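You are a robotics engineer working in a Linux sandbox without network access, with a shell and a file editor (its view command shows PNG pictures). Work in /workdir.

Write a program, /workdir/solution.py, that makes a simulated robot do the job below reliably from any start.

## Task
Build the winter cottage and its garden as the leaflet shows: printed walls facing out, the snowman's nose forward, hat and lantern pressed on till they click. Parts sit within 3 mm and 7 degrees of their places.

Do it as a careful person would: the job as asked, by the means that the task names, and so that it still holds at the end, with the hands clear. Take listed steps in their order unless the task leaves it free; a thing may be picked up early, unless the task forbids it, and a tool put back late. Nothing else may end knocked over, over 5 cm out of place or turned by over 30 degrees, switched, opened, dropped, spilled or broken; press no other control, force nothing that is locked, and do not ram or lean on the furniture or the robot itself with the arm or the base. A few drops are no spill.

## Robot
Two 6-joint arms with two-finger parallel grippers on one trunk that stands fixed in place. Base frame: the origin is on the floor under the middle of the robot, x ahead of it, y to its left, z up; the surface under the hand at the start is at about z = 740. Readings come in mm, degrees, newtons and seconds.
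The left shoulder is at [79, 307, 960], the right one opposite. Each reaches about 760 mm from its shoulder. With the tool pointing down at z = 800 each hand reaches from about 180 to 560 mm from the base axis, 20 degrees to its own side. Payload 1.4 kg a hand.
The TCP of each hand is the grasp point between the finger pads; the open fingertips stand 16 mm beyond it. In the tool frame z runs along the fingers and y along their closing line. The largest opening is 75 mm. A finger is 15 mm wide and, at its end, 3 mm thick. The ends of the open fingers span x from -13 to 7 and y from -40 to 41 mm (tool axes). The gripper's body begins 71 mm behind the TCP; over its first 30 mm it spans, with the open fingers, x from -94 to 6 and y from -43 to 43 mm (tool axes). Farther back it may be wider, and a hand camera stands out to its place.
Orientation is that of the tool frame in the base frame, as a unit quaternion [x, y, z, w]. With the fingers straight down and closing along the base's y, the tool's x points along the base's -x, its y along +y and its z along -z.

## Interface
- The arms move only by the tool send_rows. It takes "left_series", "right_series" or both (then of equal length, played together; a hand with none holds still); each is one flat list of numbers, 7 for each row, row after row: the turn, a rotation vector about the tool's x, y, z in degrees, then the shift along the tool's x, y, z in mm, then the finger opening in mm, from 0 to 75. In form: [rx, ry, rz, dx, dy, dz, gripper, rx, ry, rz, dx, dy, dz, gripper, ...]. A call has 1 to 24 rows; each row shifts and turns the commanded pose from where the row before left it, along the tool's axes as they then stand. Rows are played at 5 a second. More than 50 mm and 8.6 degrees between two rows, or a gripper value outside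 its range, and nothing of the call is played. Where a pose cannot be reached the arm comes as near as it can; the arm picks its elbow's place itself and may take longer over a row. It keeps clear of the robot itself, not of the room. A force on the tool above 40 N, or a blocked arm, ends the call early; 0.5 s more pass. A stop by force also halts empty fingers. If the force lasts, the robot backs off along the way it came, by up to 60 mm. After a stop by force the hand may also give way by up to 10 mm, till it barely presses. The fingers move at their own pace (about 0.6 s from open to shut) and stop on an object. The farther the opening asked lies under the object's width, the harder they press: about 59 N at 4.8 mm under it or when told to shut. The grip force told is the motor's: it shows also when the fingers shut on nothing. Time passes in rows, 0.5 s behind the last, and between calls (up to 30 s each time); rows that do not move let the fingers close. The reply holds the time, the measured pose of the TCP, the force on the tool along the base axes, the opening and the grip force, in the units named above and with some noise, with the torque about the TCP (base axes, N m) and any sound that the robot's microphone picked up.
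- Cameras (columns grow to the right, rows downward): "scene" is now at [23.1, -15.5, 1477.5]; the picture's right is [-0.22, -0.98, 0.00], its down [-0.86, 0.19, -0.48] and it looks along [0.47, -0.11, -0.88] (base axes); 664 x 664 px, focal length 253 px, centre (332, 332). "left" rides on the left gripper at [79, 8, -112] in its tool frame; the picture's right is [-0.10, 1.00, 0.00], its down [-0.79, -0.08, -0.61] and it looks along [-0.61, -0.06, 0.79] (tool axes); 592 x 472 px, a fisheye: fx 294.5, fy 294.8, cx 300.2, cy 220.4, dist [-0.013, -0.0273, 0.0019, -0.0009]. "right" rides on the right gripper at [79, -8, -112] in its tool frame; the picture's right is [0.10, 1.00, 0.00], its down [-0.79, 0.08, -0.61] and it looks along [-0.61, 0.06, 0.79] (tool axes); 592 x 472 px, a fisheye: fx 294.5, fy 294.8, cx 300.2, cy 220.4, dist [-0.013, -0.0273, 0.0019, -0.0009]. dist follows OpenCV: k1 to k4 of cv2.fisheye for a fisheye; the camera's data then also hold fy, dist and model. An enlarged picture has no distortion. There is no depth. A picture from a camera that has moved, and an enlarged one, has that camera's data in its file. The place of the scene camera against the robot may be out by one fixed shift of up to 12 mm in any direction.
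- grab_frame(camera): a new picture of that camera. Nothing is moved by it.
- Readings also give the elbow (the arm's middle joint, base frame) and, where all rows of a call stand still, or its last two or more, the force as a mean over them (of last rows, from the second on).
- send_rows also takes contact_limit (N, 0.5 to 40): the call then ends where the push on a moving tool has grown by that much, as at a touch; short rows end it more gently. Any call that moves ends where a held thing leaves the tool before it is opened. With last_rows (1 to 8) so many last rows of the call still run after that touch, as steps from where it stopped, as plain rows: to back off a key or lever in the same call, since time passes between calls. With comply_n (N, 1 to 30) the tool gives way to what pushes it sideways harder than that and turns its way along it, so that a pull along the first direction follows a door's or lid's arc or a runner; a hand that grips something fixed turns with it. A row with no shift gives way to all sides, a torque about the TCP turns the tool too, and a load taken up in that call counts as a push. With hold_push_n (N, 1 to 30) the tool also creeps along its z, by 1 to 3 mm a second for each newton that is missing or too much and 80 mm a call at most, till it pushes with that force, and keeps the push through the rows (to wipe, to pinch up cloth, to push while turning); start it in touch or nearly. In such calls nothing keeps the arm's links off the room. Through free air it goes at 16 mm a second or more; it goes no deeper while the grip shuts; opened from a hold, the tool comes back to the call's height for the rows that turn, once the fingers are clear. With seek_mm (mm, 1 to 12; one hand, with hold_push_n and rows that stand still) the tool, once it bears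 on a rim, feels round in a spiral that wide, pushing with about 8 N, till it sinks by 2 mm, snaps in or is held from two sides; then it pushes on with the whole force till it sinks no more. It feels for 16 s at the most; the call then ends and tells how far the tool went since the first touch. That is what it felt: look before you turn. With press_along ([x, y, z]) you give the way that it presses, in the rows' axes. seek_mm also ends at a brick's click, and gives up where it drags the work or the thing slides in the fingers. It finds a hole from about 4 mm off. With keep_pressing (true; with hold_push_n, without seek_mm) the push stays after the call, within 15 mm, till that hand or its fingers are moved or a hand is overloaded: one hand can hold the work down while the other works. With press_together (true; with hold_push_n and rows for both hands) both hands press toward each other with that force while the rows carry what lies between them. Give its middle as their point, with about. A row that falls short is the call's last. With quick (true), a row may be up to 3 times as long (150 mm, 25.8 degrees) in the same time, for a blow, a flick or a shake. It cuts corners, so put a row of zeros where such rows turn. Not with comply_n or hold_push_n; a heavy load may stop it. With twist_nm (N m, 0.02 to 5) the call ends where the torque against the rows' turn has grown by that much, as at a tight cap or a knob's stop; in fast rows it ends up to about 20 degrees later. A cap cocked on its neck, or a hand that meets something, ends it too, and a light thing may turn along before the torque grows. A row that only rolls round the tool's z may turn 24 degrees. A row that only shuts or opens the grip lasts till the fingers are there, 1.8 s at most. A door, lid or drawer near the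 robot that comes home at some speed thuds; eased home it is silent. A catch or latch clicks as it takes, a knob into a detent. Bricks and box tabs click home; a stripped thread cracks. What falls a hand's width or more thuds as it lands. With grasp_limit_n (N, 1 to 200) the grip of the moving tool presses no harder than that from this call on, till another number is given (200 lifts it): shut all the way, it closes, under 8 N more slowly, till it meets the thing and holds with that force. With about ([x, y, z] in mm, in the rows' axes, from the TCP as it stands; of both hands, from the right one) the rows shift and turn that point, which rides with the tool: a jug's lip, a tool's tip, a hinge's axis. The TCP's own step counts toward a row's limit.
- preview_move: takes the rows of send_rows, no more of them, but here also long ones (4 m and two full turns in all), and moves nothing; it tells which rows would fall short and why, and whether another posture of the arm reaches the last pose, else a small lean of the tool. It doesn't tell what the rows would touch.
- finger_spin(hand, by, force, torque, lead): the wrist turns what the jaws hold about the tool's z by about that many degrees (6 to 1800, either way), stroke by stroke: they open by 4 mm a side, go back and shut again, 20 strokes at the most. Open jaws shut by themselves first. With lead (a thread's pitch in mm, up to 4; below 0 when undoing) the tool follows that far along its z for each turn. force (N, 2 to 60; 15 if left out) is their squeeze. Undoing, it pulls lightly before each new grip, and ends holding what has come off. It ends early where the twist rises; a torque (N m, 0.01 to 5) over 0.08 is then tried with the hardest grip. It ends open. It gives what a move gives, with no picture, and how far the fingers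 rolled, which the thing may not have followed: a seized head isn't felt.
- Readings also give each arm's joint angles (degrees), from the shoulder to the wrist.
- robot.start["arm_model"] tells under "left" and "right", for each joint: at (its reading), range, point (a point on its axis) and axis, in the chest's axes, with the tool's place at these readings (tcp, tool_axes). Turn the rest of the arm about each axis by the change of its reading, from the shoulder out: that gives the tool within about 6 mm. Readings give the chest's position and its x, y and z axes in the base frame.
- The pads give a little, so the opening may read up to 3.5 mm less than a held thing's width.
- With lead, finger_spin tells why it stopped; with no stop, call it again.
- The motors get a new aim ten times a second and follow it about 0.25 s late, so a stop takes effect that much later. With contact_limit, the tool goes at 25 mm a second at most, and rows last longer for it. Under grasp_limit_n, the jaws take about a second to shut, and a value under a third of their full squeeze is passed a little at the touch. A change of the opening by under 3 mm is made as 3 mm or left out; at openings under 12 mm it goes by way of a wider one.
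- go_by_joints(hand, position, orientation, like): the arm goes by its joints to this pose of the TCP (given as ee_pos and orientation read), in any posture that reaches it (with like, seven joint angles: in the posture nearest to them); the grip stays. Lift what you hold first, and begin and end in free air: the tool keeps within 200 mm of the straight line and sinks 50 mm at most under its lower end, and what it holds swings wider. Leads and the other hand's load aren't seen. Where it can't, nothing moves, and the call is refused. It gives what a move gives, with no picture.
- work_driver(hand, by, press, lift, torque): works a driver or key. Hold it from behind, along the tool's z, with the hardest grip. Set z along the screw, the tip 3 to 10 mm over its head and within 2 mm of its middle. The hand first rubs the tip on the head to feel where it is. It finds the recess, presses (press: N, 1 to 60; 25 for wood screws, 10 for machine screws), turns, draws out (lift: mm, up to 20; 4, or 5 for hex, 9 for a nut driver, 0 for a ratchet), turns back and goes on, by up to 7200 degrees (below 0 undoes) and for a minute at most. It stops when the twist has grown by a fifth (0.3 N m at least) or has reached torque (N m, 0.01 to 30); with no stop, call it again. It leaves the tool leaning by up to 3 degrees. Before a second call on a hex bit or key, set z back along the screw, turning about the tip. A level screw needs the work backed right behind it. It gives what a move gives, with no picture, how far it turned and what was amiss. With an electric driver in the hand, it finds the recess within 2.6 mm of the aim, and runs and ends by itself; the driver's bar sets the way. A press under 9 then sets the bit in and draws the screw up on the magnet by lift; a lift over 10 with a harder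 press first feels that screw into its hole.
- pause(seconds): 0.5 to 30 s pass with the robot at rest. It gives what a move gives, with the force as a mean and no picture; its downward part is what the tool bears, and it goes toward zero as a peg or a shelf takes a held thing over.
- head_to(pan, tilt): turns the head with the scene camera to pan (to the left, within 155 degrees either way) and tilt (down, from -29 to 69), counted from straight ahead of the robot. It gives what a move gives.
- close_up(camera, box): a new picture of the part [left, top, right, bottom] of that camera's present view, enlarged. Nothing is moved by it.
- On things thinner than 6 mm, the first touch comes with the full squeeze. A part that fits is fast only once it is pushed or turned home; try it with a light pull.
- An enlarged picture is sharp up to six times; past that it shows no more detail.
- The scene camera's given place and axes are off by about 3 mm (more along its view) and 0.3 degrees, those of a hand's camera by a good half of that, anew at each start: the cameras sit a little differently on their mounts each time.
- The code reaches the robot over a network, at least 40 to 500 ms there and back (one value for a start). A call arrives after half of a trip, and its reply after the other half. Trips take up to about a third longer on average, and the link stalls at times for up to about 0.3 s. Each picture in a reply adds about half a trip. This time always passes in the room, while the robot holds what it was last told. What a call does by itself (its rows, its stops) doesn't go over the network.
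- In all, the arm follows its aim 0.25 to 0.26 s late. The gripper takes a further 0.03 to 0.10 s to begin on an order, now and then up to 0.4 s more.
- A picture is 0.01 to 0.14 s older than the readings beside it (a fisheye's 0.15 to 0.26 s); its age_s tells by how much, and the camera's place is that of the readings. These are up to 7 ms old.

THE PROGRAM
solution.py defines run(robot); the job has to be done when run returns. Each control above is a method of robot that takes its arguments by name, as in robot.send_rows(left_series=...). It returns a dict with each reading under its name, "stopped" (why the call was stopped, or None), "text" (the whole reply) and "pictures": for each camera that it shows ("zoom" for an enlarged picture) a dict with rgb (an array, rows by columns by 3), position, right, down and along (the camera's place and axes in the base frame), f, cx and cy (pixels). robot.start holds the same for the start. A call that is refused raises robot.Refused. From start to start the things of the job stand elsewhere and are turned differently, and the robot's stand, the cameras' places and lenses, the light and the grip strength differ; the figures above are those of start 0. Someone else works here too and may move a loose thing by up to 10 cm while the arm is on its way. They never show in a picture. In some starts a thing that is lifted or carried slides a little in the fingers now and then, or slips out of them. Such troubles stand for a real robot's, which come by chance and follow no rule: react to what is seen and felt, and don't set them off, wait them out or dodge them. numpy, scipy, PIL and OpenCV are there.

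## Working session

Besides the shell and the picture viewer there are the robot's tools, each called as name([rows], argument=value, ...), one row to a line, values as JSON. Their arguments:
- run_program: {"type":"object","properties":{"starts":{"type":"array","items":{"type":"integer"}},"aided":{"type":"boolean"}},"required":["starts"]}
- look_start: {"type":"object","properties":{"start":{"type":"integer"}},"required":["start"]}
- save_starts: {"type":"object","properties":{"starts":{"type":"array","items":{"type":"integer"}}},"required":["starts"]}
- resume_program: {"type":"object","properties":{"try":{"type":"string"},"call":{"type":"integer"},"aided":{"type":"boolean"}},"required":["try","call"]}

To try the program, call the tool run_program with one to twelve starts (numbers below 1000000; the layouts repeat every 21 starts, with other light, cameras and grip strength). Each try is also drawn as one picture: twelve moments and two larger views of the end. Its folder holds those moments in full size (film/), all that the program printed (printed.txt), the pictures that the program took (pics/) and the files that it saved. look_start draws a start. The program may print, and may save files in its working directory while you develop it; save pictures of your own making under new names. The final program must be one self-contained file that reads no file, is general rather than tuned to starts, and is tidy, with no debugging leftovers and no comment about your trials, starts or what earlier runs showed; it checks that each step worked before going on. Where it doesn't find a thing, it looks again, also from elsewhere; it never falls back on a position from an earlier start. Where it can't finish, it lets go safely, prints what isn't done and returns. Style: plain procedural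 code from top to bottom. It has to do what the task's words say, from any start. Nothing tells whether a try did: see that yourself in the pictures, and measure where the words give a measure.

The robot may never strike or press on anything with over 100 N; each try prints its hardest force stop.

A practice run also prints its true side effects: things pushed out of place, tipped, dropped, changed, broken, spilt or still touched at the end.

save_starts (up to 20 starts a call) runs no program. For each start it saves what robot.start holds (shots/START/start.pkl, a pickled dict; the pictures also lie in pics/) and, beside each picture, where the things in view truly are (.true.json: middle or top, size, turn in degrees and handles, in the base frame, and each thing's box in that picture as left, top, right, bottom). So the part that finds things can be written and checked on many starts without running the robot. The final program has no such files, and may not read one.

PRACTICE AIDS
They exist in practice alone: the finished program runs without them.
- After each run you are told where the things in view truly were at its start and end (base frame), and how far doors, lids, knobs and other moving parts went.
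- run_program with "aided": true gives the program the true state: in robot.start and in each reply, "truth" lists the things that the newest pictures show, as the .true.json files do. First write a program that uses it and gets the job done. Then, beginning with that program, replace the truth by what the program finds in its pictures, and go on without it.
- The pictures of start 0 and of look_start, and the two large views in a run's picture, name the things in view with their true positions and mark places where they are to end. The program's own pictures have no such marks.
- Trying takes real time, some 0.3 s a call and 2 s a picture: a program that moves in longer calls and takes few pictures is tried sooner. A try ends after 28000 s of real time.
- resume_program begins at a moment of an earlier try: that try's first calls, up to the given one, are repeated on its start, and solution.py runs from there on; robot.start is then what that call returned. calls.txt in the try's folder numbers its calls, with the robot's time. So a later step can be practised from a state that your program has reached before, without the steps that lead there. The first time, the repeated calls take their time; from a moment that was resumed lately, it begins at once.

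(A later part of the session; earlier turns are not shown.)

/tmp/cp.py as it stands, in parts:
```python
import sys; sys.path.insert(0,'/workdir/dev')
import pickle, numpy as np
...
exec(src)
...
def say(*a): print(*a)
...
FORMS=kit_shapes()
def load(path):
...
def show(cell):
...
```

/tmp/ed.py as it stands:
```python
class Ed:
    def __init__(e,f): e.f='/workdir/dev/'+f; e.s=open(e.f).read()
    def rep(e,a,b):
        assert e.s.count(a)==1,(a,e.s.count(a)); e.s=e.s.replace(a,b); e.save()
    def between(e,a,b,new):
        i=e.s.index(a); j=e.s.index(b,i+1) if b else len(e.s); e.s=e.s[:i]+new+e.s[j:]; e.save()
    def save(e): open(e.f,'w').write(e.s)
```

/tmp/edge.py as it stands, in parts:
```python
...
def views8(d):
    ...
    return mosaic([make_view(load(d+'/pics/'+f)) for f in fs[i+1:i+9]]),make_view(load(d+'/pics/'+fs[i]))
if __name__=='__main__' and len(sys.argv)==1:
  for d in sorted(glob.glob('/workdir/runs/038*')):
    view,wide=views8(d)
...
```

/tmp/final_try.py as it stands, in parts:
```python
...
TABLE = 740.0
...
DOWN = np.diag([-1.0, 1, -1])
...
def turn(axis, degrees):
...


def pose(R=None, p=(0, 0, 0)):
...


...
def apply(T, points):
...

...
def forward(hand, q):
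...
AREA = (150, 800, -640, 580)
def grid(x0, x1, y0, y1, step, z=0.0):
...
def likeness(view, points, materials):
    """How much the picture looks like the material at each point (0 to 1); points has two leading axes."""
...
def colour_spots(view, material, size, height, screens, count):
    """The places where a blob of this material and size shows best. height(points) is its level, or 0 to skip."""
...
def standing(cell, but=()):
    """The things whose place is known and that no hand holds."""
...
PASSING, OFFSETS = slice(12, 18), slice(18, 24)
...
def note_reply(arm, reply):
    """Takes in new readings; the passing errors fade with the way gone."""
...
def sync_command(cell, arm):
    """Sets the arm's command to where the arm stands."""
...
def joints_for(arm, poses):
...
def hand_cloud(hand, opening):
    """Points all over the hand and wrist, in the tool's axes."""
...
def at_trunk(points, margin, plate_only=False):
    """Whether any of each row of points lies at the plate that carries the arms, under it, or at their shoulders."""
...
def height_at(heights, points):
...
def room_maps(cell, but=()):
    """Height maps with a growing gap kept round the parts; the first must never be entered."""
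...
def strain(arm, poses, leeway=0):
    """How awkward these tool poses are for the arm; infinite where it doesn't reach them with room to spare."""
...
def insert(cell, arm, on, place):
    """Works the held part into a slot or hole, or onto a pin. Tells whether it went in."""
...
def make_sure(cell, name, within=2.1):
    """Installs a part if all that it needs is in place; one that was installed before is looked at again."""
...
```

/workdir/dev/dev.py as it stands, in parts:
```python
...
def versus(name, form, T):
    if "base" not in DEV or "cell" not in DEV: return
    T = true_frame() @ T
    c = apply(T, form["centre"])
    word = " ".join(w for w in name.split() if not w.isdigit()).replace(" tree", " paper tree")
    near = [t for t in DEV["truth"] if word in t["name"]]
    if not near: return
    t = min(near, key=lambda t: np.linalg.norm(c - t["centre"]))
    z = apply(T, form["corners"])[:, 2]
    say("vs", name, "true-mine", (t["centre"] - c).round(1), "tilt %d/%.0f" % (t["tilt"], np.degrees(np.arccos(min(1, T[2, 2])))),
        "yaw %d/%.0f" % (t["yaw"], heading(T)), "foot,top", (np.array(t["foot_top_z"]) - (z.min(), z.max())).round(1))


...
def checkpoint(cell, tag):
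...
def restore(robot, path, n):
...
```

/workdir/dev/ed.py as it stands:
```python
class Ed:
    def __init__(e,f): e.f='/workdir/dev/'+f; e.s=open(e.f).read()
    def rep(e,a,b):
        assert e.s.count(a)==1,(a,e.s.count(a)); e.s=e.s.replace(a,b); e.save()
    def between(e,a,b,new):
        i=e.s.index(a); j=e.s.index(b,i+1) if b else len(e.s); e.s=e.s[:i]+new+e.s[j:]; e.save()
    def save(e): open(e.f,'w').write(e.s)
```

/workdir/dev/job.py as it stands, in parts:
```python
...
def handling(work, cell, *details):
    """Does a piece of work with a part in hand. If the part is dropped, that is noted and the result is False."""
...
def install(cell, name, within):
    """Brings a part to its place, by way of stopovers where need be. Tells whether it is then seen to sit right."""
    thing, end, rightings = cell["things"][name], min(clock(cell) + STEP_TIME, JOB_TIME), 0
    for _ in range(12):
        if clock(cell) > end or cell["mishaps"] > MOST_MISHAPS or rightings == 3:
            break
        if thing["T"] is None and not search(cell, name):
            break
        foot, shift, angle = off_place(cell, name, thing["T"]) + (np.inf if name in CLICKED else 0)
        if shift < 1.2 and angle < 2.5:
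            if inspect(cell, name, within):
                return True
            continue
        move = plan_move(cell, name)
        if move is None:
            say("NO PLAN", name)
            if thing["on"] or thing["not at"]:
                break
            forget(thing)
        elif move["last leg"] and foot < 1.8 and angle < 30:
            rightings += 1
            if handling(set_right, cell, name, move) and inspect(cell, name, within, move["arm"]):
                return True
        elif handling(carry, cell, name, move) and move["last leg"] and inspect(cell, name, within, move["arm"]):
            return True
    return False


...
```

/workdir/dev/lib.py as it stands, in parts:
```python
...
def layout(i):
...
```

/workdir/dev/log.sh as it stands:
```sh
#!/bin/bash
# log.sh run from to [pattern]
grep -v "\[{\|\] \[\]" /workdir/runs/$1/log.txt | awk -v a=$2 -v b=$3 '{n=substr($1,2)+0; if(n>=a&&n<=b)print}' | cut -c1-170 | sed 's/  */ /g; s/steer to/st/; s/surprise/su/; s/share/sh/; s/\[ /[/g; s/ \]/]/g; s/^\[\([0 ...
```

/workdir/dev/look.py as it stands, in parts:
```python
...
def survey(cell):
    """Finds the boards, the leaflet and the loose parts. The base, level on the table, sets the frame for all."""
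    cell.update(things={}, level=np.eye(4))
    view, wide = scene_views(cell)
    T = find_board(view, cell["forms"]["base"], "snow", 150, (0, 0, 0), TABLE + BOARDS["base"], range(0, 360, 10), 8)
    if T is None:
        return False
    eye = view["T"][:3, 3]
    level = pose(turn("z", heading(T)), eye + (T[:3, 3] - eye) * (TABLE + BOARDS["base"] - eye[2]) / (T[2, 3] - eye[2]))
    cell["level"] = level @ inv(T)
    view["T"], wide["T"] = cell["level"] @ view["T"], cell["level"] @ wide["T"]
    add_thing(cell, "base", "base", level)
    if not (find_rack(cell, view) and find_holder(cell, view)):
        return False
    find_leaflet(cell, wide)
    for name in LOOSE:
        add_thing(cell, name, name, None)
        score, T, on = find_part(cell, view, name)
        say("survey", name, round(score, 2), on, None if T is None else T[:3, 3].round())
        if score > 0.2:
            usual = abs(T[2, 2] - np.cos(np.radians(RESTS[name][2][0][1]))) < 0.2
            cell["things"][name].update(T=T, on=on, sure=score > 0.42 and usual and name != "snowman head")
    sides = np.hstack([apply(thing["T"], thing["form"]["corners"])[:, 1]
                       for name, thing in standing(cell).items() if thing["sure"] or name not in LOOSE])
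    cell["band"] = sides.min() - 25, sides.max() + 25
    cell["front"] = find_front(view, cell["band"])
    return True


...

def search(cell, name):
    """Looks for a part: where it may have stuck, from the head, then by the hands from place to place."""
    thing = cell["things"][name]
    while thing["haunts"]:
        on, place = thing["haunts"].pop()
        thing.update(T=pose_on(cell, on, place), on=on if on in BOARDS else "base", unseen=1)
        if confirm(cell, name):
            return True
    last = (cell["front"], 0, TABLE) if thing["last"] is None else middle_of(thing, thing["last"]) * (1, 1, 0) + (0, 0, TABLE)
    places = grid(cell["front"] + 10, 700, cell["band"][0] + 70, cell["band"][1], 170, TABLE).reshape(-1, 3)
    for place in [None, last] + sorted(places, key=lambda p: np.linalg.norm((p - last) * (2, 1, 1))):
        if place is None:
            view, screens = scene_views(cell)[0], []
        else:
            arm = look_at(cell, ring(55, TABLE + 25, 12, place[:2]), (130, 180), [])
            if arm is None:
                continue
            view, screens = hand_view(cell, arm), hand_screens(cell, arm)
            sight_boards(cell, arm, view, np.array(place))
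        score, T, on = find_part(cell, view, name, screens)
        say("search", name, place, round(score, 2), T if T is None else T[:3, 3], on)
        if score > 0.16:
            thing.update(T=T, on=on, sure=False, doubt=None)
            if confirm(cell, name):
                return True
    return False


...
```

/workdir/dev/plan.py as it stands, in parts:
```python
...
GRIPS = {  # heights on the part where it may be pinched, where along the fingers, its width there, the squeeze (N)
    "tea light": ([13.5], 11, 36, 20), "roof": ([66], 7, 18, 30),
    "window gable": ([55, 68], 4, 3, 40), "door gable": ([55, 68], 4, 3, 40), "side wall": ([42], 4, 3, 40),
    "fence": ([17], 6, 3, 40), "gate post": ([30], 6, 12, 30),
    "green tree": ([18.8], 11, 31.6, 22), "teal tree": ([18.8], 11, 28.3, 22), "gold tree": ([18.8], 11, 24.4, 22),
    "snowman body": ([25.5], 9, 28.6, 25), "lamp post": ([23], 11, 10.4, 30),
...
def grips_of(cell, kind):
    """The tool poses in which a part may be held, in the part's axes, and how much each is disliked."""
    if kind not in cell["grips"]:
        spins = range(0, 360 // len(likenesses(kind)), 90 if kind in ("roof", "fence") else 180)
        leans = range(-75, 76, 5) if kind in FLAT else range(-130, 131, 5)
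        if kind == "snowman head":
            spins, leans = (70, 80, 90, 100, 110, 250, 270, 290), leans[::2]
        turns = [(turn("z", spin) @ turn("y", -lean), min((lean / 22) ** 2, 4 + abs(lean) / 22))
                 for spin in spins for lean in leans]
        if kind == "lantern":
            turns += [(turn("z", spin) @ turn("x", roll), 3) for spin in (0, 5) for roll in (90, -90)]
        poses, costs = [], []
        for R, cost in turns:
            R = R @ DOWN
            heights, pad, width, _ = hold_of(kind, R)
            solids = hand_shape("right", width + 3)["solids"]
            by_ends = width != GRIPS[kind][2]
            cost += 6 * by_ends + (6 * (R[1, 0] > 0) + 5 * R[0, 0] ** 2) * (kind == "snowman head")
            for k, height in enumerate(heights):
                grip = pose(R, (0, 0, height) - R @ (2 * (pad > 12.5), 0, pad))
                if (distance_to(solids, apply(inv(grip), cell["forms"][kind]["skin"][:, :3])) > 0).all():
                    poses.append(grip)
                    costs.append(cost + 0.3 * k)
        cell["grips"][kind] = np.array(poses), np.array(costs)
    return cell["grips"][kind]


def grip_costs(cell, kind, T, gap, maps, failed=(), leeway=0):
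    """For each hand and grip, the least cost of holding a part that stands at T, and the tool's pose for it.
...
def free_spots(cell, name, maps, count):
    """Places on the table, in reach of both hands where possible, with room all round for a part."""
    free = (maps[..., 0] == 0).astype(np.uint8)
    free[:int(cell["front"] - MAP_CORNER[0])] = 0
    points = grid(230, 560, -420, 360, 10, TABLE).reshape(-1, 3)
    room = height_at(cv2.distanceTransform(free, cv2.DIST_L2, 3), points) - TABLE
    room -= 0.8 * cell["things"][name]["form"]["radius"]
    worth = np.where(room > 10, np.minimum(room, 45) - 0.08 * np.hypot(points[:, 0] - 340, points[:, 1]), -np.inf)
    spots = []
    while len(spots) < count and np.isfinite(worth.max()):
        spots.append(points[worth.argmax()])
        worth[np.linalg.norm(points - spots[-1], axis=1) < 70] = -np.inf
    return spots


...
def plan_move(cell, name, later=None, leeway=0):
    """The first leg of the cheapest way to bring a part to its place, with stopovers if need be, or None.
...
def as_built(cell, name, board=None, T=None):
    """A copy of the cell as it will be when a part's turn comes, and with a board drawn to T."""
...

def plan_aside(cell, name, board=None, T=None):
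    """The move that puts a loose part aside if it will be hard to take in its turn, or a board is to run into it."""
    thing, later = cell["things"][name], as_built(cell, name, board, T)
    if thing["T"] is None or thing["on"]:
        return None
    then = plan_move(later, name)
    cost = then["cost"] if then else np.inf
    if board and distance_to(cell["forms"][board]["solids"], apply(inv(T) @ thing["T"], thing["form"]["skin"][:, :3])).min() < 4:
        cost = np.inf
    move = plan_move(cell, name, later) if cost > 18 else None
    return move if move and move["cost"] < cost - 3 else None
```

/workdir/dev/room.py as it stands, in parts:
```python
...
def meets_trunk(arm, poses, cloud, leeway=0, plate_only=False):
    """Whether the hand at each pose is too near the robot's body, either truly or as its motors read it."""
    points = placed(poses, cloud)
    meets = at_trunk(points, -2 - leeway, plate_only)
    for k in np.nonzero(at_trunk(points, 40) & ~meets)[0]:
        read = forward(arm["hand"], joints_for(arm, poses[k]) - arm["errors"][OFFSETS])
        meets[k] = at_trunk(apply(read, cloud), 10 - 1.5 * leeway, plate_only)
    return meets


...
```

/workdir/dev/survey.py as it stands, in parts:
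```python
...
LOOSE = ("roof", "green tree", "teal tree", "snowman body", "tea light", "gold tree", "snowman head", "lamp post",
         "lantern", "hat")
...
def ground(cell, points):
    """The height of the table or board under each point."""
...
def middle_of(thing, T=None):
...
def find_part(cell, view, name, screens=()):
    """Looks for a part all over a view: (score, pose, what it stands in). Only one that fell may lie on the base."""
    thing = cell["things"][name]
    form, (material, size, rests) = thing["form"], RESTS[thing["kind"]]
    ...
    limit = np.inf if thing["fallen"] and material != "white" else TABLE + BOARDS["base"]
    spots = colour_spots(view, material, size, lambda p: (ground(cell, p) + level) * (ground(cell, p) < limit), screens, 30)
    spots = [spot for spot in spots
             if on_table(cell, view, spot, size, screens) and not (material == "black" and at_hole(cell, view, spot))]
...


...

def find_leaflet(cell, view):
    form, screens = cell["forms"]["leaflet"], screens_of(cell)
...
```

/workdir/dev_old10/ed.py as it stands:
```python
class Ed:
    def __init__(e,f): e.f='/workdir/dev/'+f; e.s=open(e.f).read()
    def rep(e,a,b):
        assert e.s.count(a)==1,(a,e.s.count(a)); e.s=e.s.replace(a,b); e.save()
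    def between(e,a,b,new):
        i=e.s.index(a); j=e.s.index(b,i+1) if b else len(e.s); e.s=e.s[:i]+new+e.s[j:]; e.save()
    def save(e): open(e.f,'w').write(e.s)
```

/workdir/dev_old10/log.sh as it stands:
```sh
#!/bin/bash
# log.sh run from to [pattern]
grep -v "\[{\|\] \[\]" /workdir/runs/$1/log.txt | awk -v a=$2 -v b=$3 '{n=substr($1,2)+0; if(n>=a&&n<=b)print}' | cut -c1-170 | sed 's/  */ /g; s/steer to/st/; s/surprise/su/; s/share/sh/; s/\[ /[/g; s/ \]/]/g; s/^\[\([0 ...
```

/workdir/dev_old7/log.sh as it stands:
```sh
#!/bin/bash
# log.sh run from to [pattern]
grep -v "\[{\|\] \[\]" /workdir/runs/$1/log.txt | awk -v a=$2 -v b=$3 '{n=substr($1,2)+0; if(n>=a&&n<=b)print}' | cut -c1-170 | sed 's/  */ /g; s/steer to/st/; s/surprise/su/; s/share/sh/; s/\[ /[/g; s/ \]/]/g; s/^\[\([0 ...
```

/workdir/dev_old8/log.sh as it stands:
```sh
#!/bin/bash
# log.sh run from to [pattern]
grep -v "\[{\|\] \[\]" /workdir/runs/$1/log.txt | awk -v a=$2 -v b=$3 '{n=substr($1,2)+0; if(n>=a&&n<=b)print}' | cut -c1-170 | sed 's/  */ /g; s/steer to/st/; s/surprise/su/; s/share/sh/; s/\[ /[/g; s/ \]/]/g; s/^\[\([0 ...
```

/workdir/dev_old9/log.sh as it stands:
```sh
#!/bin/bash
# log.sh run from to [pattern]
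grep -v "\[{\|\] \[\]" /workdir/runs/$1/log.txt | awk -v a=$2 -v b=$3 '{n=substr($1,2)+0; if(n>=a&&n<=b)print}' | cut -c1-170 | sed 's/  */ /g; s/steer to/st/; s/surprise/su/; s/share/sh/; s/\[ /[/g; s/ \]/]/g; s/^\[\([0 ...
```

```bash
cd /workdir; cd dev; python3 - <<'EOF'
import sys; sys.path.insert(0,'/workdir/dev')
from ed import Ed
e=Ed('survey.py')
e.rep('''    spots = colour_spots(view, material, size, lambda p: (ground(cell, p) + level) * (ground(cell, p) < limit), screens, 30)
''','''    spots = colour_spots(view, material, size, screens=screens, count=30, height=lambda p: np.where(
        (ground(cell, p) < limit) & (p[..., 1] < cell["left edge"] + 4), ground(cell, p) + level, 0))
''')
e.rep('''def find_leaflet(cell, view):''','''def find_left_edge(view, rack):
    """Where the table's wood ends, to the left of the rack."""
    points = grid(220, 750, rack[1, 3] + 80, AREA[3] + 80, 4, TABLE)
    wood = np.append((likeness(view, points, ["wood"]) > 0.3).mean(0)[:-1], 0)
    return points[0, (wood < 0.06).argmax(), 1]


def find_leaflet(cell, view):''')
e=Ed('look.py')
e.rep('''    find_leaflet(cell, wide)
''','''    find_leaflet(cell, wide)
    cell["left edge"] = find_left_edge(view, cell["things"]["rack"]["T"])
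''')
EOF
cat > /tmp/t8.py <<'EOF'
import sys
_a=sys.argv
exec(open('/tmp/edge.py').read().split("if __name__")[0])
for d in sorted(glob.glob('/workdir/runs/038*'))[int(_a[1])::2]:
    s=int(d[-3:]); t=time.time(); cell={'forms':FORMS}
    views=views8(d)
    scene_views=lambda c: views
    ok=survey(cell); out=[]
    try: tr=layout(s%21)
    except Exception: tr=[]
    for n in LOOSE:
        th=cell['things'][n]; w=n.replace(' tree',' paper tree'); c=[x for x in tr if w in x['name']]
        if th['T'] is None: out.append(n+':none'); continue
        dd=min([np.linalg.norm((middle_of(th)-x['centre'])[:2]) for x in c] or [-1])
        if dd>16 or not th['sure']: out.append('%s:%.0f%s'%(n,dd,'' if th['sure'] else '?'))
    print(s,round(cell['left edge']-cell['things']['rack']['T'][1,3]),out,'%.0fs'%(time.time()-t),flush=True)
EOF
(python3 /tmp/t8.py 0 > /tmp/t8_0.txt 2>&1 &) ; cat > /tmp/b2.py <<'EOF'
exec(open('/tmp/cp.py').read())
for run,name,tag,hs in (('038_start136','tea light','door gable',(13.5,15.5)),('038_start133','snowman head','hat',(8.5,9.5))):
    n=[l for l in open('/workdir/runs/%s/log.txt'%run) if 'CHECKPOINT '+tag in l][0].split()[0][1:]
    cell=load('%s/cp_%s.pkl'%(run,n)); th=cell['things'][name]; kind=th['kind']; c=th['T'][:3,3]
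    op=GRIPS[kind][2]+8
    for but in ([name],[name,'roof']):
      maps=room_maps(cell,but)
      for hand,arm in cell['arms'].items():
        cloud=hand_cloud(hand,op)
        for px,pad,h in ((0,GRIPS[kind][1],hs[0]),(4,13,hs[0]),(4.5,13.5,hs[1])):
            best=(-99,)
            for yaw in range(-30,31,5):
              for lean in range(20,46,2):
                R=turn('z',yaw)@turn('y',lean)@DOWN
                T=pose(R,c+(0,0,h)-R@(px,0,pad)); pts=apply(T,cloud)
                if not np.isfinite(strain(arm,T[None],2)[0]) or (height_at(maps[...,0],pts)-0.9>pts[...,2]).any(): continue
                read=apply(forward(hand,joints_for(arm,T)-arm['errors'][OFFSETS]),cloud)
                m=max([mm for mm in range(-10,25) if not at_trunk(read,mm,True)],default=-99)
                m2=max([mm for mm in range(-10,25) if not at_trunk(pts,mm,True)],default=-99)
                best=max(best,(m,m2,yaw,lean))
            print(run,but,hand,px,pad,h,best)
EOF
python3 /tmp/b2.py; cat /tmp/t8_0.txt
```

```text
038_start136 ['tea light'] left 0 11 13.5 (-1, 1, -15, 36)
038_start136 ['tea light'] left 4 13 13.5 (2, 3, -15, 34)
038_start136 ['tea light'] left 4.5 13.5 15.5 (2, 3, -15, 36)
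038_start136 ['tea light'] right 0 11 13.5 (0, 1, -15, 36)
038_start136 ['tea light'] right 4 13 13.5 (2, 3, -15, 34)
038_start136 ['tea light'] right 4.5 13.5 15.5 (3, 3, -15, 36)
038_start136 ['tea light', 'roof'] left 0 11 13.5 (5, 5, 0, 34)
038_start136 ['tea light', 'roof'] left 4 13 13.5 (7, 7, 0, 32)
038_start136 ['tea light', 'roof'] left 4.5 13.5 15.5 (6, 8, 0, 32)
038_start136 ['tea light', 'roof'] right 0 11 13.5 (4, 5, 0, 34)
038_start136 ['tea light', 'roof'] right 4 13 13.5 (6, 7, 0, 32)
038_start136 ['tea light', 'roof'] right 4.5 13.5 15.5 (6, 5, -10, 36)
038_start133 ['snowman head'] left 0 11.5 8.5 (-99, -3, 30, 38)
038_start133 ['snowman head'] left 4 13 8.5 (-9, 1, 30, 38)
038_start133 ['snowman head'] left 4.5 13.5 9.5 (-10, 1, 30, 38)
038_start133 ['snowman head'] right 0 11.5 8.5 (8, 7, -5, 38)
038_start133 ['snowman head'] right 4 13 8.5 (10, 10, 0, 38)
038_start133 ['snowman head'] right 4.5 13.5 9.5 (10, 11, 0, 38)
038_start133 ['snowman head', 'roof'] left 0 11.5 8.5 (-99, -3, 30, 38)
038_start133 ['snowman head', 'roof'] left 4 13 8.5 (-9, 1, 30, 38)
038_start133 ['snowman head', 'roof'] left 4.5 13.5 9.5 (-10, 1, 30, 38)
038_start133 ['snowman head', 'roof'] right 0 11.5 8.5 (8, 7, -5, 38)
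038_start133 ['snowman head', 'roof'] right 4 13 8.5 (10, 10, 0, 38)
038_start133 ['snowman head', 'roof'] right 4.5 13.5 9.5 (10, 11, 0, 38)
```

```bash
cd /workdir/dev; python3 - <<'EOF'
import sys; sys.path.insert(0,'/workdir/dev')
from ed import Ed
e=Ed('room.py')
e.rep("meets[k] = at_trunk(apply(read, cloud), 10 - 1.5 * leeway, plate_only)","meets[k] = at_trunk(apply(read, cloud), 10 - (3.4 if plate_only else 1.5) * leeway, plate_only)")
e=Ed('plan.py')
e.rep('''        if kind == "lantern":
            turns +=''','''        if kind == "snowman head":  # to reach under the plate
            turns += [(turn("z", spin + side) @ turn("y", lean), 14) for spin in range(50, 131, 10) for side in (0, 180)
                      for lean in (35, 37.5)]
        if kind == "lantern":
            turns +=''')
e.rep('''def plan_aside(cell, name, board=None, T=None):''','''def plan_room(cell, name):
    """Which loose part keeps the hands from this one, and the move that puts it aside; or None."""
    things = cell["things"]
    for other, thing in standing(cell, [name]).items():
        if other in LOOSE and not thing["on"] and np.linalg.norm(middle_of(thing) - middle_of(things[name])) < 170:
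            if plan_move(dict(cell, things=dict(things, **{other: dict(thing, T=None)})), name, None, 2):
                later = as_built(cell, other)
                later["things"]["room"] = dict(thing)
                move = plan_move(cell, other, later)
                if move:
                    return other, move
    return None


def plan_aside(cell, name, board=None, T=None):''')
e=Ed('job.py')
e.rep('''        if move is None:
            say("NO PLAN", name)
''','''        hindrance = None if move else plan_room(cell, name)
        if hindrance:
            handling(carry, cell, *hindrance)
        elif move is None:
            say("NO PLAN", name)
''')
EOF
cat > /tmp/b3.py <<'EOF'
exec(open('/tmp/cp.py').read())
import time
for run,name,tag in (('038_start136','tea light','door gable'),('038_start133','snowman head','hat')):
    n=[l for l in open('/workdir/runs/%s/log.txt'%run) if 'CHECKPOINT '+tag in l][0].split()[0][1:]
    cell=load('%s/cp_%s.pkl'%(run,n)); th=cell['things'][name]
    t=time.time(); m=plan_move(cell,name)
    print(run,m and (m['arm']['hand'],m['tool'][:3,2],m['tool'][:3,1],m['stop'][0],m['stop'][1][:3,3],m['cost']),time.time()-t)
    if not m:
        r=plan_room(cell,name); print(r and (r[0],r[1]['arm']['hand'],r[1]['stop'][1][:3,3],r[1]['cost']),time.time()-t)
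        if r:
            cell['things'][r[0]]['T']=r[1]['stop'][1]; m=plan_move(cell,name)
            print(run,m and (m['arm']['hand'],m['tool'][:3,2],m['tool'][:3,1],m['stop'][0],m['stop'][1][:3,3],m['cost']),time.time()-t)
EOF
python3 /tmp/b3.py; cat /tmp/t8_0.txt; (python3 /tmp/t8.py 1 > /tmp/t8_1.txt 2>&1 &)
```

```text
038_start136 None 1.3552825450897217
None 2.0335514545440674
038_start133 ('right', array([-0.61,  0.04, -0.79]), array([ 0.06,  1.  , -0.  ]), None, array([ 270.  , -226.83,  740.  ]), np.float64(62.23533013044731)) 3.425377130508423
123 120 ['snowman head:3?'] 10s
125 128 ['tea light:-1?', 'snowman head:-1?'] 11s
129 132 ['tea light:6?', 'snowman head:11?', 'lamp post:-1?'] 11s
131 136 ['snowman body:630?', 'snowman head:6?', 'lamp post:-1?'] 10s
133 140 ['tea light:363?', 'snowman head:none'] 14s
135 132 ['snowman head:11?'] 8s
```

```bash
cd /workdir; for d in runs/038*; do echo "== $d"; grep -E "STOPPED|LOST|GAVE UP|MISSED|BAD|STUCK|DUMP|CRASH|NO PLAN|NO ROOM|ADJUST|HIDDEN|thud|REFUSED|SWING" $d/log.txt | cut -c1-140 | head -12; grep "search" $d/log.txt | grep -E " -[4-6][0-9][0-9]\.[0-9]* +7[0-9][0-9]\.[0-9 ]*\] None$" | head -3; done; grep -h "survey" runs/038*/log.txt | grep -E " -(4[89]|[56][0-9])[0-9]\. +7"
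```

```text
== runs/038_start123
[302 705s] BAD window gable 2
[302 705s] ADJUST window gable right 4.6
[77 183s] search snowman head (np.float64(195.0), 0, 740.0) 0.23 [ 595.42 -634.63  740.03] None
[86 215s] search snowman head [205.    82.47 740.  ] 0.22 [ 686.25 -599.72  740.03] None
== runs/038_start124
[293 642s] BAD window gable 2
[293 642s] ADJUST window gable right 3.8
[334 711s] BAD roof 2
[527 1046s] NO PLAN snowman head
[720 1400s] NO PLAN snowman head
== runs/038_start125
[250 547s] BAD door gable 2
[250 547s] ADJUST door gable right 0.8
== runs/038_start128
[467 1248s] BAD door gable 2
[467 1248s] ADJUST door gable right 0.8
[70 159s] search tea light [ 146.5  -544.56  740.  ] 0.18 [ 581.07 -635.33  765.97] None
[128 323s] search snowman head None 0.18 [ 597.72 -638.19  740.  ] None
[233 713s] search snowman head [ 205.   -381.18  740.  ] 0.42 [ 477.17 -636.07  739.99] None
== runs/038_start129
[250 519s] BAD door gable 2
[250 519s] ADJUST door gable right 0.8
[271 560s] BAD window gable 2
[271 560s] ADJUST window gable right 2.1
== runs/038_start130
[270 647s] BAD door gable 2
[270 647s] ADJUST door gable right 0.7
[650 1329s] STOPPED stopped in row 1 (left hand): the force on the tool passed its limit at 40 N (the readings are from after the stop); the
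[71 170s] search snowman head (np.float64(205.0), 0, 740.0) 0.23 [ 573.44 -606.28  740.05] None
[93 255s] search snowman head [215.   246.29 740.  ] 0.35 [ 715.72 -604.54  739.93] None
== runs/038_start131
[276 554s] BAD door gable 2
[276 554s] ADJUST door gable right 0.9
[299 600s] BAD window gable 2
[299 600s] ADJUST window gable right 3.5
== runs/038_start132
[304 720s] BAD door gable 2
[304 720s] ADJUST door gable left 1.2
[397 910s] MISSED teal tree
== runs/038_start133
[293 772s] MISSED tea light
[444 1052s] BAD door gable 2
[444 1052s] ADJUST door gable right 0.7
[459 1075s] BAD door gable 2
[459 1075s] ADJUST door gable right 0.7
[729 1567s] STOPPED stopped in row 8 (right hand): the arm was blocked; the commanded pose is now the measured one
[791 1716s] NO PLAN snowman head
[1006 2098s] NO PLAN snowman head
[64 143s] search tea light None 0.32 [ 139.56 -528.76  758.09] None
[71 163s] search tea light [550.77 128.58 740.  ] 0.25 [ 705.2  -566.02  740.04] None
== runs/038_start134
[145 445s] MISSED tea light
[157 479s] MISSED tea light
[167 510s] MISSED tea light
[233 676s] MISSED tea light
[249 712s] MISSED tea light
[265 748s] MISSED tea light
[281 784s] MISSED tea light
[491 1278s] BAD door gable 2
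[491 1278s] ADJUST door gable right 1.0
[719 1707s] MISSED snowman head
[735 1740s] MISSED snowman head
[865 1983s] MISSED fence 1
== runs/038_start135
[312 767s] BAD door gable 2
[312 767s] ADJUST door gable right 1.6
[428 1000s] MISSED gold tree
[546 1226s] GAVE UP lantern
== runs/038_start136
[153 379s] NO PLAN tea light
[276 627s] BAD door gable 2
[276 627s] ADJUST door gable right 0.6
[524 1082s] HIDDEN hat
[526 1087s] HIDDEN hat
[528 1092s] HIDDEN hat
[530 1098s] HIDDEN hat
[532 1102s] HIDDEN hat
[85 180s] search hat [200.    74.96 740.  ] 0.32 [ 430.45 -636.94  739.95] None
[14 12s] survey tea light 0.29 None [ 147. -527.  758.]
[14 12s] survey snowman head 0.17 None [ 597. -638.  740.]
[14 11s] survey hat 0.31 None [ 198. -570.  751.]
```

```bash
cd /workdir; cat > /tmp/b4.py <<'EOF'
exec(open('/tmp/cp.py').read())
import glob
cell=load('038_start136/cp_154.pkl'); things=cell['things']; name='tea light'
w=dict(cell, things=dict(things, roof=dict(things['roof'], T=None)))
m=plan_move(w,name,None,2); print('without roof',m and (m['cost'],m['stop'][0]))
take,_=grip_costs(w,name,things[name]['T'],11,room_maps(w,[name]),(),2); print(take.min(1), things[name]['failed takes'])
later=as_built(cell,'roof'); m=plan_move(cell,'roof',later); print('roof',m and (m['cost'],m['stop']))
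later['things']['room']=dict(things['roof']); m=plan_move(cell,'roof',later); print('roof',m and (m['cost'],m['stop']))
show(cell)
for d in sorted(glob.glob('/workdir/runs/03[138]_*')):
    fs=sorted(glob.glob(d+'/cp_*.pkl'),key=lambda f:int(f.split('_')[-1][:-4]))
    if not fs: continue
    c=pickle.load(open(fs[0],'rb')); h=c['things']['holder']['home'][1,3]
    ys=[t['T'][1,3] for n,t in c['things'].items() if n in LOOSE and t['T'] is not None]
    print(d[-3:],round(h),round(min(ys)-h),end=' | ')
EOF
python3 /tmp/b4.py; echo; dev/log.sh 038_start130 640 660 | grep -v "inch " | cut -c1-260; echo; dev/log.sh 038_start133 715 735 | cut -c1-200; cat /tmp/t8_1.txt
```

```text
without roof None
[inf inf] [('left', array([[ -0.75,   0.64,  -0.13, 215.  ],
       [  0.63,   0.77,   0.11,  86.  ],
       [  0.17,  -0.  ,  -0.98, 764.29],
       [  0.  ,   0.  ,   0.  ,   1.  ]]))]
roof None
roof None
base           None (array([364., -65., 758.]), -90, 0) False
rack           None (array([405., 205., 756.]), -93, 0) False
side wall 1    rack (array([348., 260., 756.]), -93, 0) False
side wall 2    rack (array([388., 258., 756.]), -93, 0) False
door gable     rack (array([427., 256., 756.]), -93, 0) False
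window gable   rack (array([467., 255., 756.]), -93, 0) False
fence 1        rack (array([343., 156., 756.]), -93, 0) False
fence 2        rack (array([383., 154., 756.]), -93, 0) False
fence 3        rack (array([423., 152., 756.]), -93, 0) False
fence 4        rack (array([463., 151., 756.]), -93, 0) False
holder         None (array([ 403., -336.,  752.]), -85, 0) False
gate post 1    holder (array([ 339., -281.,  745.]), -85, 0) False
gate post 2    holder (array([ 344., -341.,  745.]), -85, 0) False
leaflet        None (array([ 553., -116.,  740.]), -96, 0) False
roof           None (array([219., 211., 740.]), 3, 0) False
green tree     None (array([492., -98., 740.]), 0, 0) False
teal tree      None (array([ 570., -378.,  740.]), 0, 0) False
snowman body   None (array([ 364., -466.,  740.]), 0, 0) False
tea light      None (array([157., 135., 740.]), 0, 0) False
gold tree      None (array([ 195., -239.,  740.]), 0, 0) False
snowman head   None (array([283., 107., 740.]), 143, 0) False
lamp post      None (array([ 280., -297.,  740.]), 0, 0) False
lantern        None (array([ 290., -254.,  747.]), 167, 84) False
hat            None (array([ 162., -355.,  740.]), 0, 0) False
100 -267 -130 | 101 -327 -131 | 102 -313 -140 | 103 -265 -117 | 105 -359 -143 | 106 -374 -151 | 107 -296 -97 | 108 -311 -160 | 110 -309 -145 | 113 -319 -151 | 114 -317 -109 | 116 -368 -148 | 109 -330 -132 | 111 -179 -61 | 112 -284 -4 | 115 -352 -109 | 117 -412 -68 | 118 -315 -131 | 119 -369 -120 | 120 -314 -157 | 121 -272 -130 | 122 -334 -132 | 127 -365 -151 | 123 -318 -140 | 124 -263 -117 | 125 -309 -127 | 128 -314 -98 | 129 -314 -161 | 130 -317 -147 | 131 -310 -145 | 132 -185 -61 | 133 -291 -140 | 134 -312 -151 | 135 -318 -109 | 136 -337 -129 | 
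640 CHECKPOINT fence 2 cpu 149 MB 233
640 plan fence 2 left goal 1.0 [20. 36. 105. 35. 76. -72.]
645 fit rack sh 0.82 n 716 su 0.2 d [-0.1 -0.3 -0.1] [0. 0. -0.1]
646 fit fence 2 sh 0.64 n 199 col 0.53 su 1.2 d [0.1 -0.2 0.4] [-0. 0.1 0.]
650 STOPPED stopped in row 1 (left hand): the force on the tool passed its limit at 40 N (the readings are from after the stop); the commanded pose is now the mea
651 gripped fence 2 3.3 0.0
656 fit base sh 0.82 n 152 su 0.7 d [0.7 0.5 0.3] [-0.1 -0. 0.1]
656 fit held fence 2 sh 0.69 n 102 col 0.00 su 0.9 d [0.1 0.3 0.2] [0.1 0.2 -0.5]
658 fit base sh 0.80 n 147 su 0.7 d [-0.2 -0.2 -0.2] [0. -0. -0.1]
659 dip to [-2.5 -2.2 11.5 4. -5.] off [-2.2 -2.4 10.5]
659 touch -1.1 trim [0.4 0. -0.9]
660 st [0. 0. 4.] off [-1.2 -0.8 2.9] [3.2, -2.6, -1.4] 2.5

715 dip to [0 0 6 0 0] off [2.1 0.8 5.]
716 st [2.1 0.8 0.] off [7.1 1.9 5.] [-1.5, -2.5, 4.4] 15.7
716 touch 0.2 trim [0. 0. 0.1]
717 st [7.2 1.9 12.] off [9.4 0.3 14.4] [-0.2, 0.3, -5.3] 15.7
720 fit base sh 0.95 n 127 su 0.4 d [0.3 -0.3 -0.2] [-0. 0. -0.]
720 fit lamp post sh 0.77 n 57 col 0.00 su 0.9 d [-0.3 0.1 -0.] [-0. -0. -0.]
720 fit held lantern sh 0.87 n 86 col 0.00 su 1.4 d [-0.2 0.4 -0.2] [1.1 -0. 0.]
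720 inch 1.39 [0.5 1.2 0.4 -0. 0. 0.]
721 inch 0.67 [0.4 0.3 -0.4 -0.1 -0. 0.] asked [0. 0.14 0. 0.56 0. -0.43] got [0.03 0.63 -0.02 0.39 0.09 -0.4]
722 inch 1.27 [-0.8 0.9 0.3 -0. 0. 0.] asked [0. -0.49 0. 0.22 0. 0.17] got [0.24 -0.71 0.02 0.11 0.09 0.5]
723 inch 1.03 [0.9 -0.5 -0.1 -0.2 -0.1 0.1] asked [0. 0.24 0. 0. 0. -1.39] got [-0.19 0.37 0.02 -0.09 -0.01 -1.4]
724 inch 0.26 [-0. 0.1 0.2 -0.1 0. 0.] asked [0. -0.1 0. 0. 0. 1.13] got [0.01 -0.37 -0.04 0.18 -0.01 1.1]
725 dip to [0 0 6 0 0] off [-2.5 0.4 1.]
726 st [-2.5 0.4 0.] off [-1.6 1.7 0.3] [0.7, 0.0, 3.5] 15.7
727 st [-0.8 0.8 -2.] off [0.7 1.3 -0.5] [-2.1, -2.5, 7.0] 15.7
728 st [0.3 0.6 -1.] off [2.4 0. 0.9] [-0.5, -1.6, -2.8] 15.7
729 STOPPED stopped in row 8 (right hand): the arm was blocked; the commanded pose is now the measured one
729 TEXT heard: snap
730 st [1.2 0. -1.] off [5.7 0.3 4.2] [0.7, 0.2, -1.2] 15.7
730 IN lantern attempt 1 high 4.2
734 fit base sh 0.96 n 118 su 0.5 d [-0.6 0.1 -0.2] [0. 0. 0.1]
735 fit lantern sh 0.97 n 94 col 0.48 su 1.3 d [-0.4 0.3 -0.2] [0.4 -0.2 0.]
735 check lantern shift 0.6 angle 0.5 True
735 RESULT lantern True
124 124 ['snowman head:none'] 9s
128 136 ['snowman head:11?', 'hat:none'] 9s
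130 120 ['snowman head:343?'] 10s
```

```bash
cd /workdir/dev; python3 - <<'EOF'
import sys; sys.path.insert(0,'/workdir/dev')
from ed import Ed
e=Ed('survey.py')
e.rep('''    spots = colour_spots(view, material, size, screens=screens, count=30, height=lambda p: np.where(
        (ground(cell, p) < limit) & (p[..., 1] < cell["left edge"] + 4), ground(cell, p) + level, 0))
''','''    right, left = cell["sides"]
    if thing["home"] is not None:
        right = min(right, thing["home"][1, 3] - 120)
    spots = colour_spots(view, material, size, screens=screens, count=30, height=lambda p: np.where(
        (ground(cell, p) < limit) & (p[..., 1] > right) & (p[..., 1] < left), ground(cell, p) + level, 0))
''')
e.rep('''def find_left_edge(view, rack):
    """Where the table's wood ends, to the left of the rack."""
    points = grid(220, 750, rack[1, 3] + 80, AREA[3] + 80, 4, TABLE)
    wood = np.append((likeness(view, points, ["wood"]) > 0.3).mean(0)[:-1], 0)
    return points[0, (wood < 0.06).argmax(), 1]
''','''def find_sides(cell, view):
    """How far this kit's share of the table goes: to a little right of the holder, and left to where the wood ends."""
    points = grid(220, 750, cell["things"]["rack"]["T"][1, 3] + 80, AREA[3] + 80, 4, TABLE)
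    wood = np.append((likeness(view, points, ["wood"]) > 0.3).mean(0)[:-1], 0)
    return cell["things"]["holder"]["T"][1, 3] - 200, points[0, (wood < 0.06).argmax(), 1] + 4
''')
e=Ed('look.py')
e.rep('''cell["left edge"] = find_left_edge(view, cell["things"]["rack"]["T"])''','''cell["sides"] = find_sides(cell, view)''')
e=Ed('job.py')
e.rep('''            search(cell, name)
    return cell
''','''            search(cell, name)
        cell["things"][name]["home"] = cell["things"][name]["T"]
    return cell
''')
EOF
grep -n '"home"' *.py | grep -v "^e"; cd ..; cat > /tmp/b5.py <<'EOF'
exec(open('/tmp/cp.py').read())
cell=load('038_start136/cp_154.pkl'); things=cell['things']; name='tea light'
for gone in (['snowman head'],['roof','snowman head']):
    w=dict(cell, things=dict(things, **{g:dict(things[g], T=None) for g in gone}))
    m=plan_move(w,name,None,2); print(gone,m and (m['cost'],m['stop'][0],m['tool'][:3,2]))
maps=room_maps(cell,['roof'])
print(grip_costs(cell,'roof',things['roof']['T'],11,maps)[0].min(1), free_spots(cell,'roof',maps,5), things['roof']['form']['radius'])
print(plan_move(cell,'roof'))
EOF
python3 /tmp/b5.py; cat /tmp/t8_1.txt; python3 dev/sheet.py 2 700 $(ls runs/038_start136/pics/*scene.png | sed -n '2p;3p')
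```

```text
job.py:188:        cell["things"][name]["home"] = cell["things"][name]["T"]
plan.py:194:            T = pose(None, (-back, 0, 0)) @ things[board]["home"] @ pose(turn("z", angle))
survey.py:27:    cell["things"][name] = {"kind": kind, "form": cell["forms"][kind], "T": T, "on": on, "home": T, "last": T, "done": False,
survey.py:125:    if thing["home"] is not None:
survey.py:126:        right = min(right, thing["home"][1, 3] - 120)
['snowman head'] None
['roof', 'snowman head'] (np.float64(42.9711612751951), 'base', array([-0.57, -0.  , -0.82]))
[0.14 0.45] [] 77.26681046866112
{'arm': {'hand': 'left', 'q': array([-57.  ,   8.67,  97.88,  69.5 ,  90.6 ,  -0.5 ]), 'aim': array([-56.99,   8.71,  97.35,  70.02,  90.52,  -0.74]), 'way': array([-1.,  1., -1.,  1.,  1.,  1.]), 'bias': array([-0.  ,  0.23, -0.36,  0.35,  0.01, -0.14]), 'opening': 75, 'snapped': False, 't': 360.1, 'width': 75.1, 'holds': None, 'lens': {'T': array([[   0.1 ,    0.78,    0.62,  242.6 ],
       [   0.99,   -0.06,   -0.08,   99.9 ],
       [  -0.02,    0.62,   -0.78, 1072.5 ],
       [   0.  ,    0.  ,    0.  ,    1.  ]]), 'rgb': array([[[0, 0, 0],
        [0, 0, 0],
        [0, 0, 0],
        ...,
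        [0, 0, 0],
        [0, 0, 0],
        [0, 0, 0]],

       [[0, 0, 0],
        [0, 0, 0],
        [0, 0, 0],
        ...,
        [0, 0, 0],
        [0, 0, 0],
        [0, 0, 0]],

       [[0, 0, 0],
        [0, 0, 0],
        [0, 0, 0],
        ...,
        [0, 0, 0],
        [0, 0, 0],
        [0, 0, 0]],

       ...,

       [[0, 0, 0],
        [0, 0, 0],
        [0, 0, 0],
        ...,
        [0, 0, 0],
        [0, 0, 0],
        [0, 0, 0]],

       [[0, 0, 0],
        [0, 0, 0],
        [0, 0, 0],
        ...,
        [0, 0, 0],
        [0, 0, 0],
        [0, 0, 0]],

       [[0, 0, 0],
        [0, 0, 0],
        [0, 0, 0],
        ...,
        [0, 0, 0],
        [0, 0, 0],
        [0, 0, 0]]], shape=(472, 592, 3), dtype=uint8), 'f': 294.5, 'fy': 294.8, 'cx': 300.2, 'cy': 220.4, 'dist': array([-0.01, -0.03,  0.  , -0.  ])}, 'errors': array([13.55, -5.94,  3.49, -0.  , -0.01, -0.  , -2.11,  0.6 ,  1.08,  0.  , -0.  , -0.  , -0.01,  0.01,  0.01,  0.02, -0.  ,  0.01,  0.35,  0.23,  0.4 ,  3.  ,  0.31, -0.99,  0.25,  0.05,  0.27,
        0.11,  0.12,  0.05, -0.03, -0.  , -0.01]), 'doubt': array([[ 4.58,  5.22,  0.33, ...,  0.  , -0.01,  0.  ],
       [ 5.22,  7.32, -0.14, ..., -0.  , -0.  , -0.  ],
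       [ 0.33, -0.14,  3.33, ...,  0.  , -0.01,  0.  ],
       ...,
       [ 0.  , -0.  ,  0.  , ...,  0.  , -0.  ,  0.  ],
       [-0.01, -0.  , -0.01, ..., -0.  ,  0.  , -0.  ],
       [ 0.  , -0.  ,  0.  , ...,  0.  , -0.  ,  0.  ]], shape=(33, 33)), 'seat': array([[  -0.09,   -0.79,   -0.61,   78.63],
       [   1.  ,   -0.08,   -0.06,    8.07],
       [  -0.  ,   -0.61,    0.79, -112.49],
       [   0.  ,    0.  ,    0.  ,    1.  ]]), 'wood': array([131.  , 105.2 ,  73.33], dtype=float32)}, 'tool': array([[ -0.05,   1.  ,   0.02, 218.9 ],
       [  0.94,   0.05,  -0.34, 213.65],
       [ -0.34,  -0.  ,  -0.94, 812.57],
       [  0.  ,   0.  ,   0.  ,   1.  ]]), 'stop': ('base', array([[ 1. ,  0. ,  0. ,  0. ],
       [ 0. ,  1. ,  0. , 35. ],
       [ 0. ,  0. ,  1. , 49.1],
       [ 0. ,  0. ,  0. ,  1. ]])), 'last leg': np.True_, 'cost': np.float64(2.1893641924851455)}
124 124 ['snowman head:none'] 9s
128 136 ['snowman head:11?', 'hat:none'] 9s
130 120 ['snowman head:343?'] 10s
132 144 ['snowman body:none', 'snowman head:7?'] 8s
134 128 ['tea light:6?', 'snowman head:5?'] 9s
136 132 ['snowman head:7?', 'hat:none'] 10s
```

View /workdir/pics/a.png

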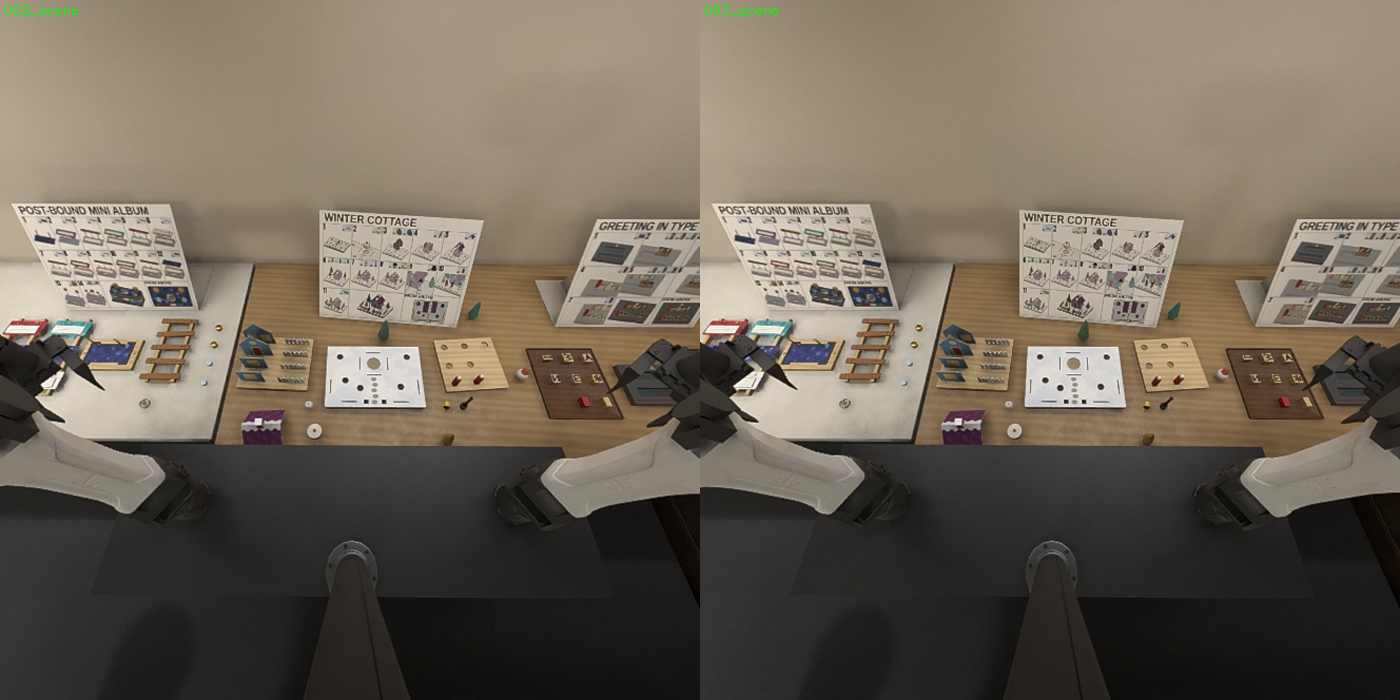

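```bash
cd /workdir/dev; python3 - <<'EOF'
import sys; sys.path.insert(0,'/workdir/dev')
from ed import Ed
e=Ed('plan.py')
s=open('plan.py').read()
a=s.index('def plan_room('); b=s.index('def plan_aside(')
s=s[:a]+'''def plan_room(cell, name):
    """Which loose part keeps the hands from this one, and the move that puts it aside; or None."""
    things = cell["things"]
    near = [other for other, thing in standing(cell, [name]).items()
            if other in LOOSE and not thing["on"] and np.linalg.norm(middle_of(thing) - middle_of(things[name])) < 170]

    def works_without(gone):
        return plan_move(dict(cell, things=dict(things, **{other: dict(things[other], T=None) for other in gone})), name, None, 2)

    for other in near if near and works_without(near) else ():
        if not works_without(set(near) - {other}):
            later = as_built(cell, other)
            later["things"].update({"room of " + each: things[each] for each in near})
            move = plan_move(cell, other, later)
            if move:
                return other, move
    return None


'''+s[b:]
s=s.replace('points = grid(230, 560, -420, 360, 10, TABLE)','points = grid(230, 600 if name == "roof" else 560, -420, 360, 10, TABLE)')
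open('plan.py','w').write(s)
EOF
cat > /tmp/b3.py <<'EOF'
exec(open('/tmp/cp.py').read())
import time
cell=load('038_start136/cp_154.pkl'); name='tea light'
for _ in range(4):
    t=time.time(); m=plan_move(cell,name)
    print(m and (m['arm']['hand'],m['tool'][:3,2],m['tool'][:3,1],m['stop'][0],m['stop'][1][:3,3],m['cost']),time.time()-t)
    if m: break
    r=plan_room(cell,name); print(r and (r[0],r[1]['arm']['hand'],r[1]['stop'][1][:3,3],r[1]['stop'][1][2,2],r[1]['cost']),time.time()-t)
    if not r: break
    cell['things'][r[0]]['T']=r[1]['stop'][1]
EOF
python3 /tmp/b3.py
```

```text
None 1.2045941352844238
('roof', 'left', array([600., 210., 740.]), np.float64(1.0), np.float64(14.207414681589254)) 6.853089332580566
None 0.8217828273773193
('snowman head', 'left', array([261.59, 167.25, 740.  ]), np.float64(1.0), np.float64(14.187007302118452)) 9.358717918395996
None 0.8927054405212402
('snowman head', 'left', array([241.59, 107.25, 740.  ]), np.float64(1.0), np.float64(13.782521896516474)) 8.964070320129395
None 0.910520076751709
('snowman head', 'left', array([261.59, 177.25, 740.  ]), np.float64(1.0), np.float64(13.856072729525168)) 8.85302734375
```

```bash
cd /workdir/dev; python3 - <<'EOF'
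import sys; sys.path.insert(0,'/workdir/dev')
from ed import Ed
e=Ed('plan.py')
e.rep('''            later["things"].update({"room of " + each: things[each] for each in near})
''','''            later["things"]["room to keep"] = dict(things["holder"], T=pose(None, middle_of(things[name]) + (70, 0, 0)))
''')
EOF
python3 /tmp/b3.py; cat > e21.py <<'EOF'
def experiment(robot):
    cell = restore(robot, "/workdir/runs/038_start136/cp_154.pkl", 154)
    cell["sides"] = (-537, 345)
    for arm in cell["arms"].values():
        note_reply(arm, robot.start)
        sync_command(cell, arm)
    make_sure(cell, "tea light")
    checkpoint(cell, "end")
EOF
python3 build.py e21.py; python3 lint.py
```

```text
None 1.2173066139221191
('roof', 'left', array([600., 210., 740.]), np.float64(1.0), np.float64(14.207414681589254)) 6.950282335281372
None 0.8638882637023926
('snowman head', 'left', array([231.59,  -2.75, 740.  ]), np.float64(1.0), np.float64(14.50155651892023)) 8.788907766342163
('left', array([-0.64, -0.  , -0.77]), array([-0.,  1., -0.]), None, array([260., 260., 740.]), np.float64(37.820203686045126)) 5.384472370147705
unused globals ['DRAGS', 'RESUME', 'copy', 'draw_near', 'os', 'prepare', 'run', 'sys', 'trace_miss', 'truth', 'which_start']
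```

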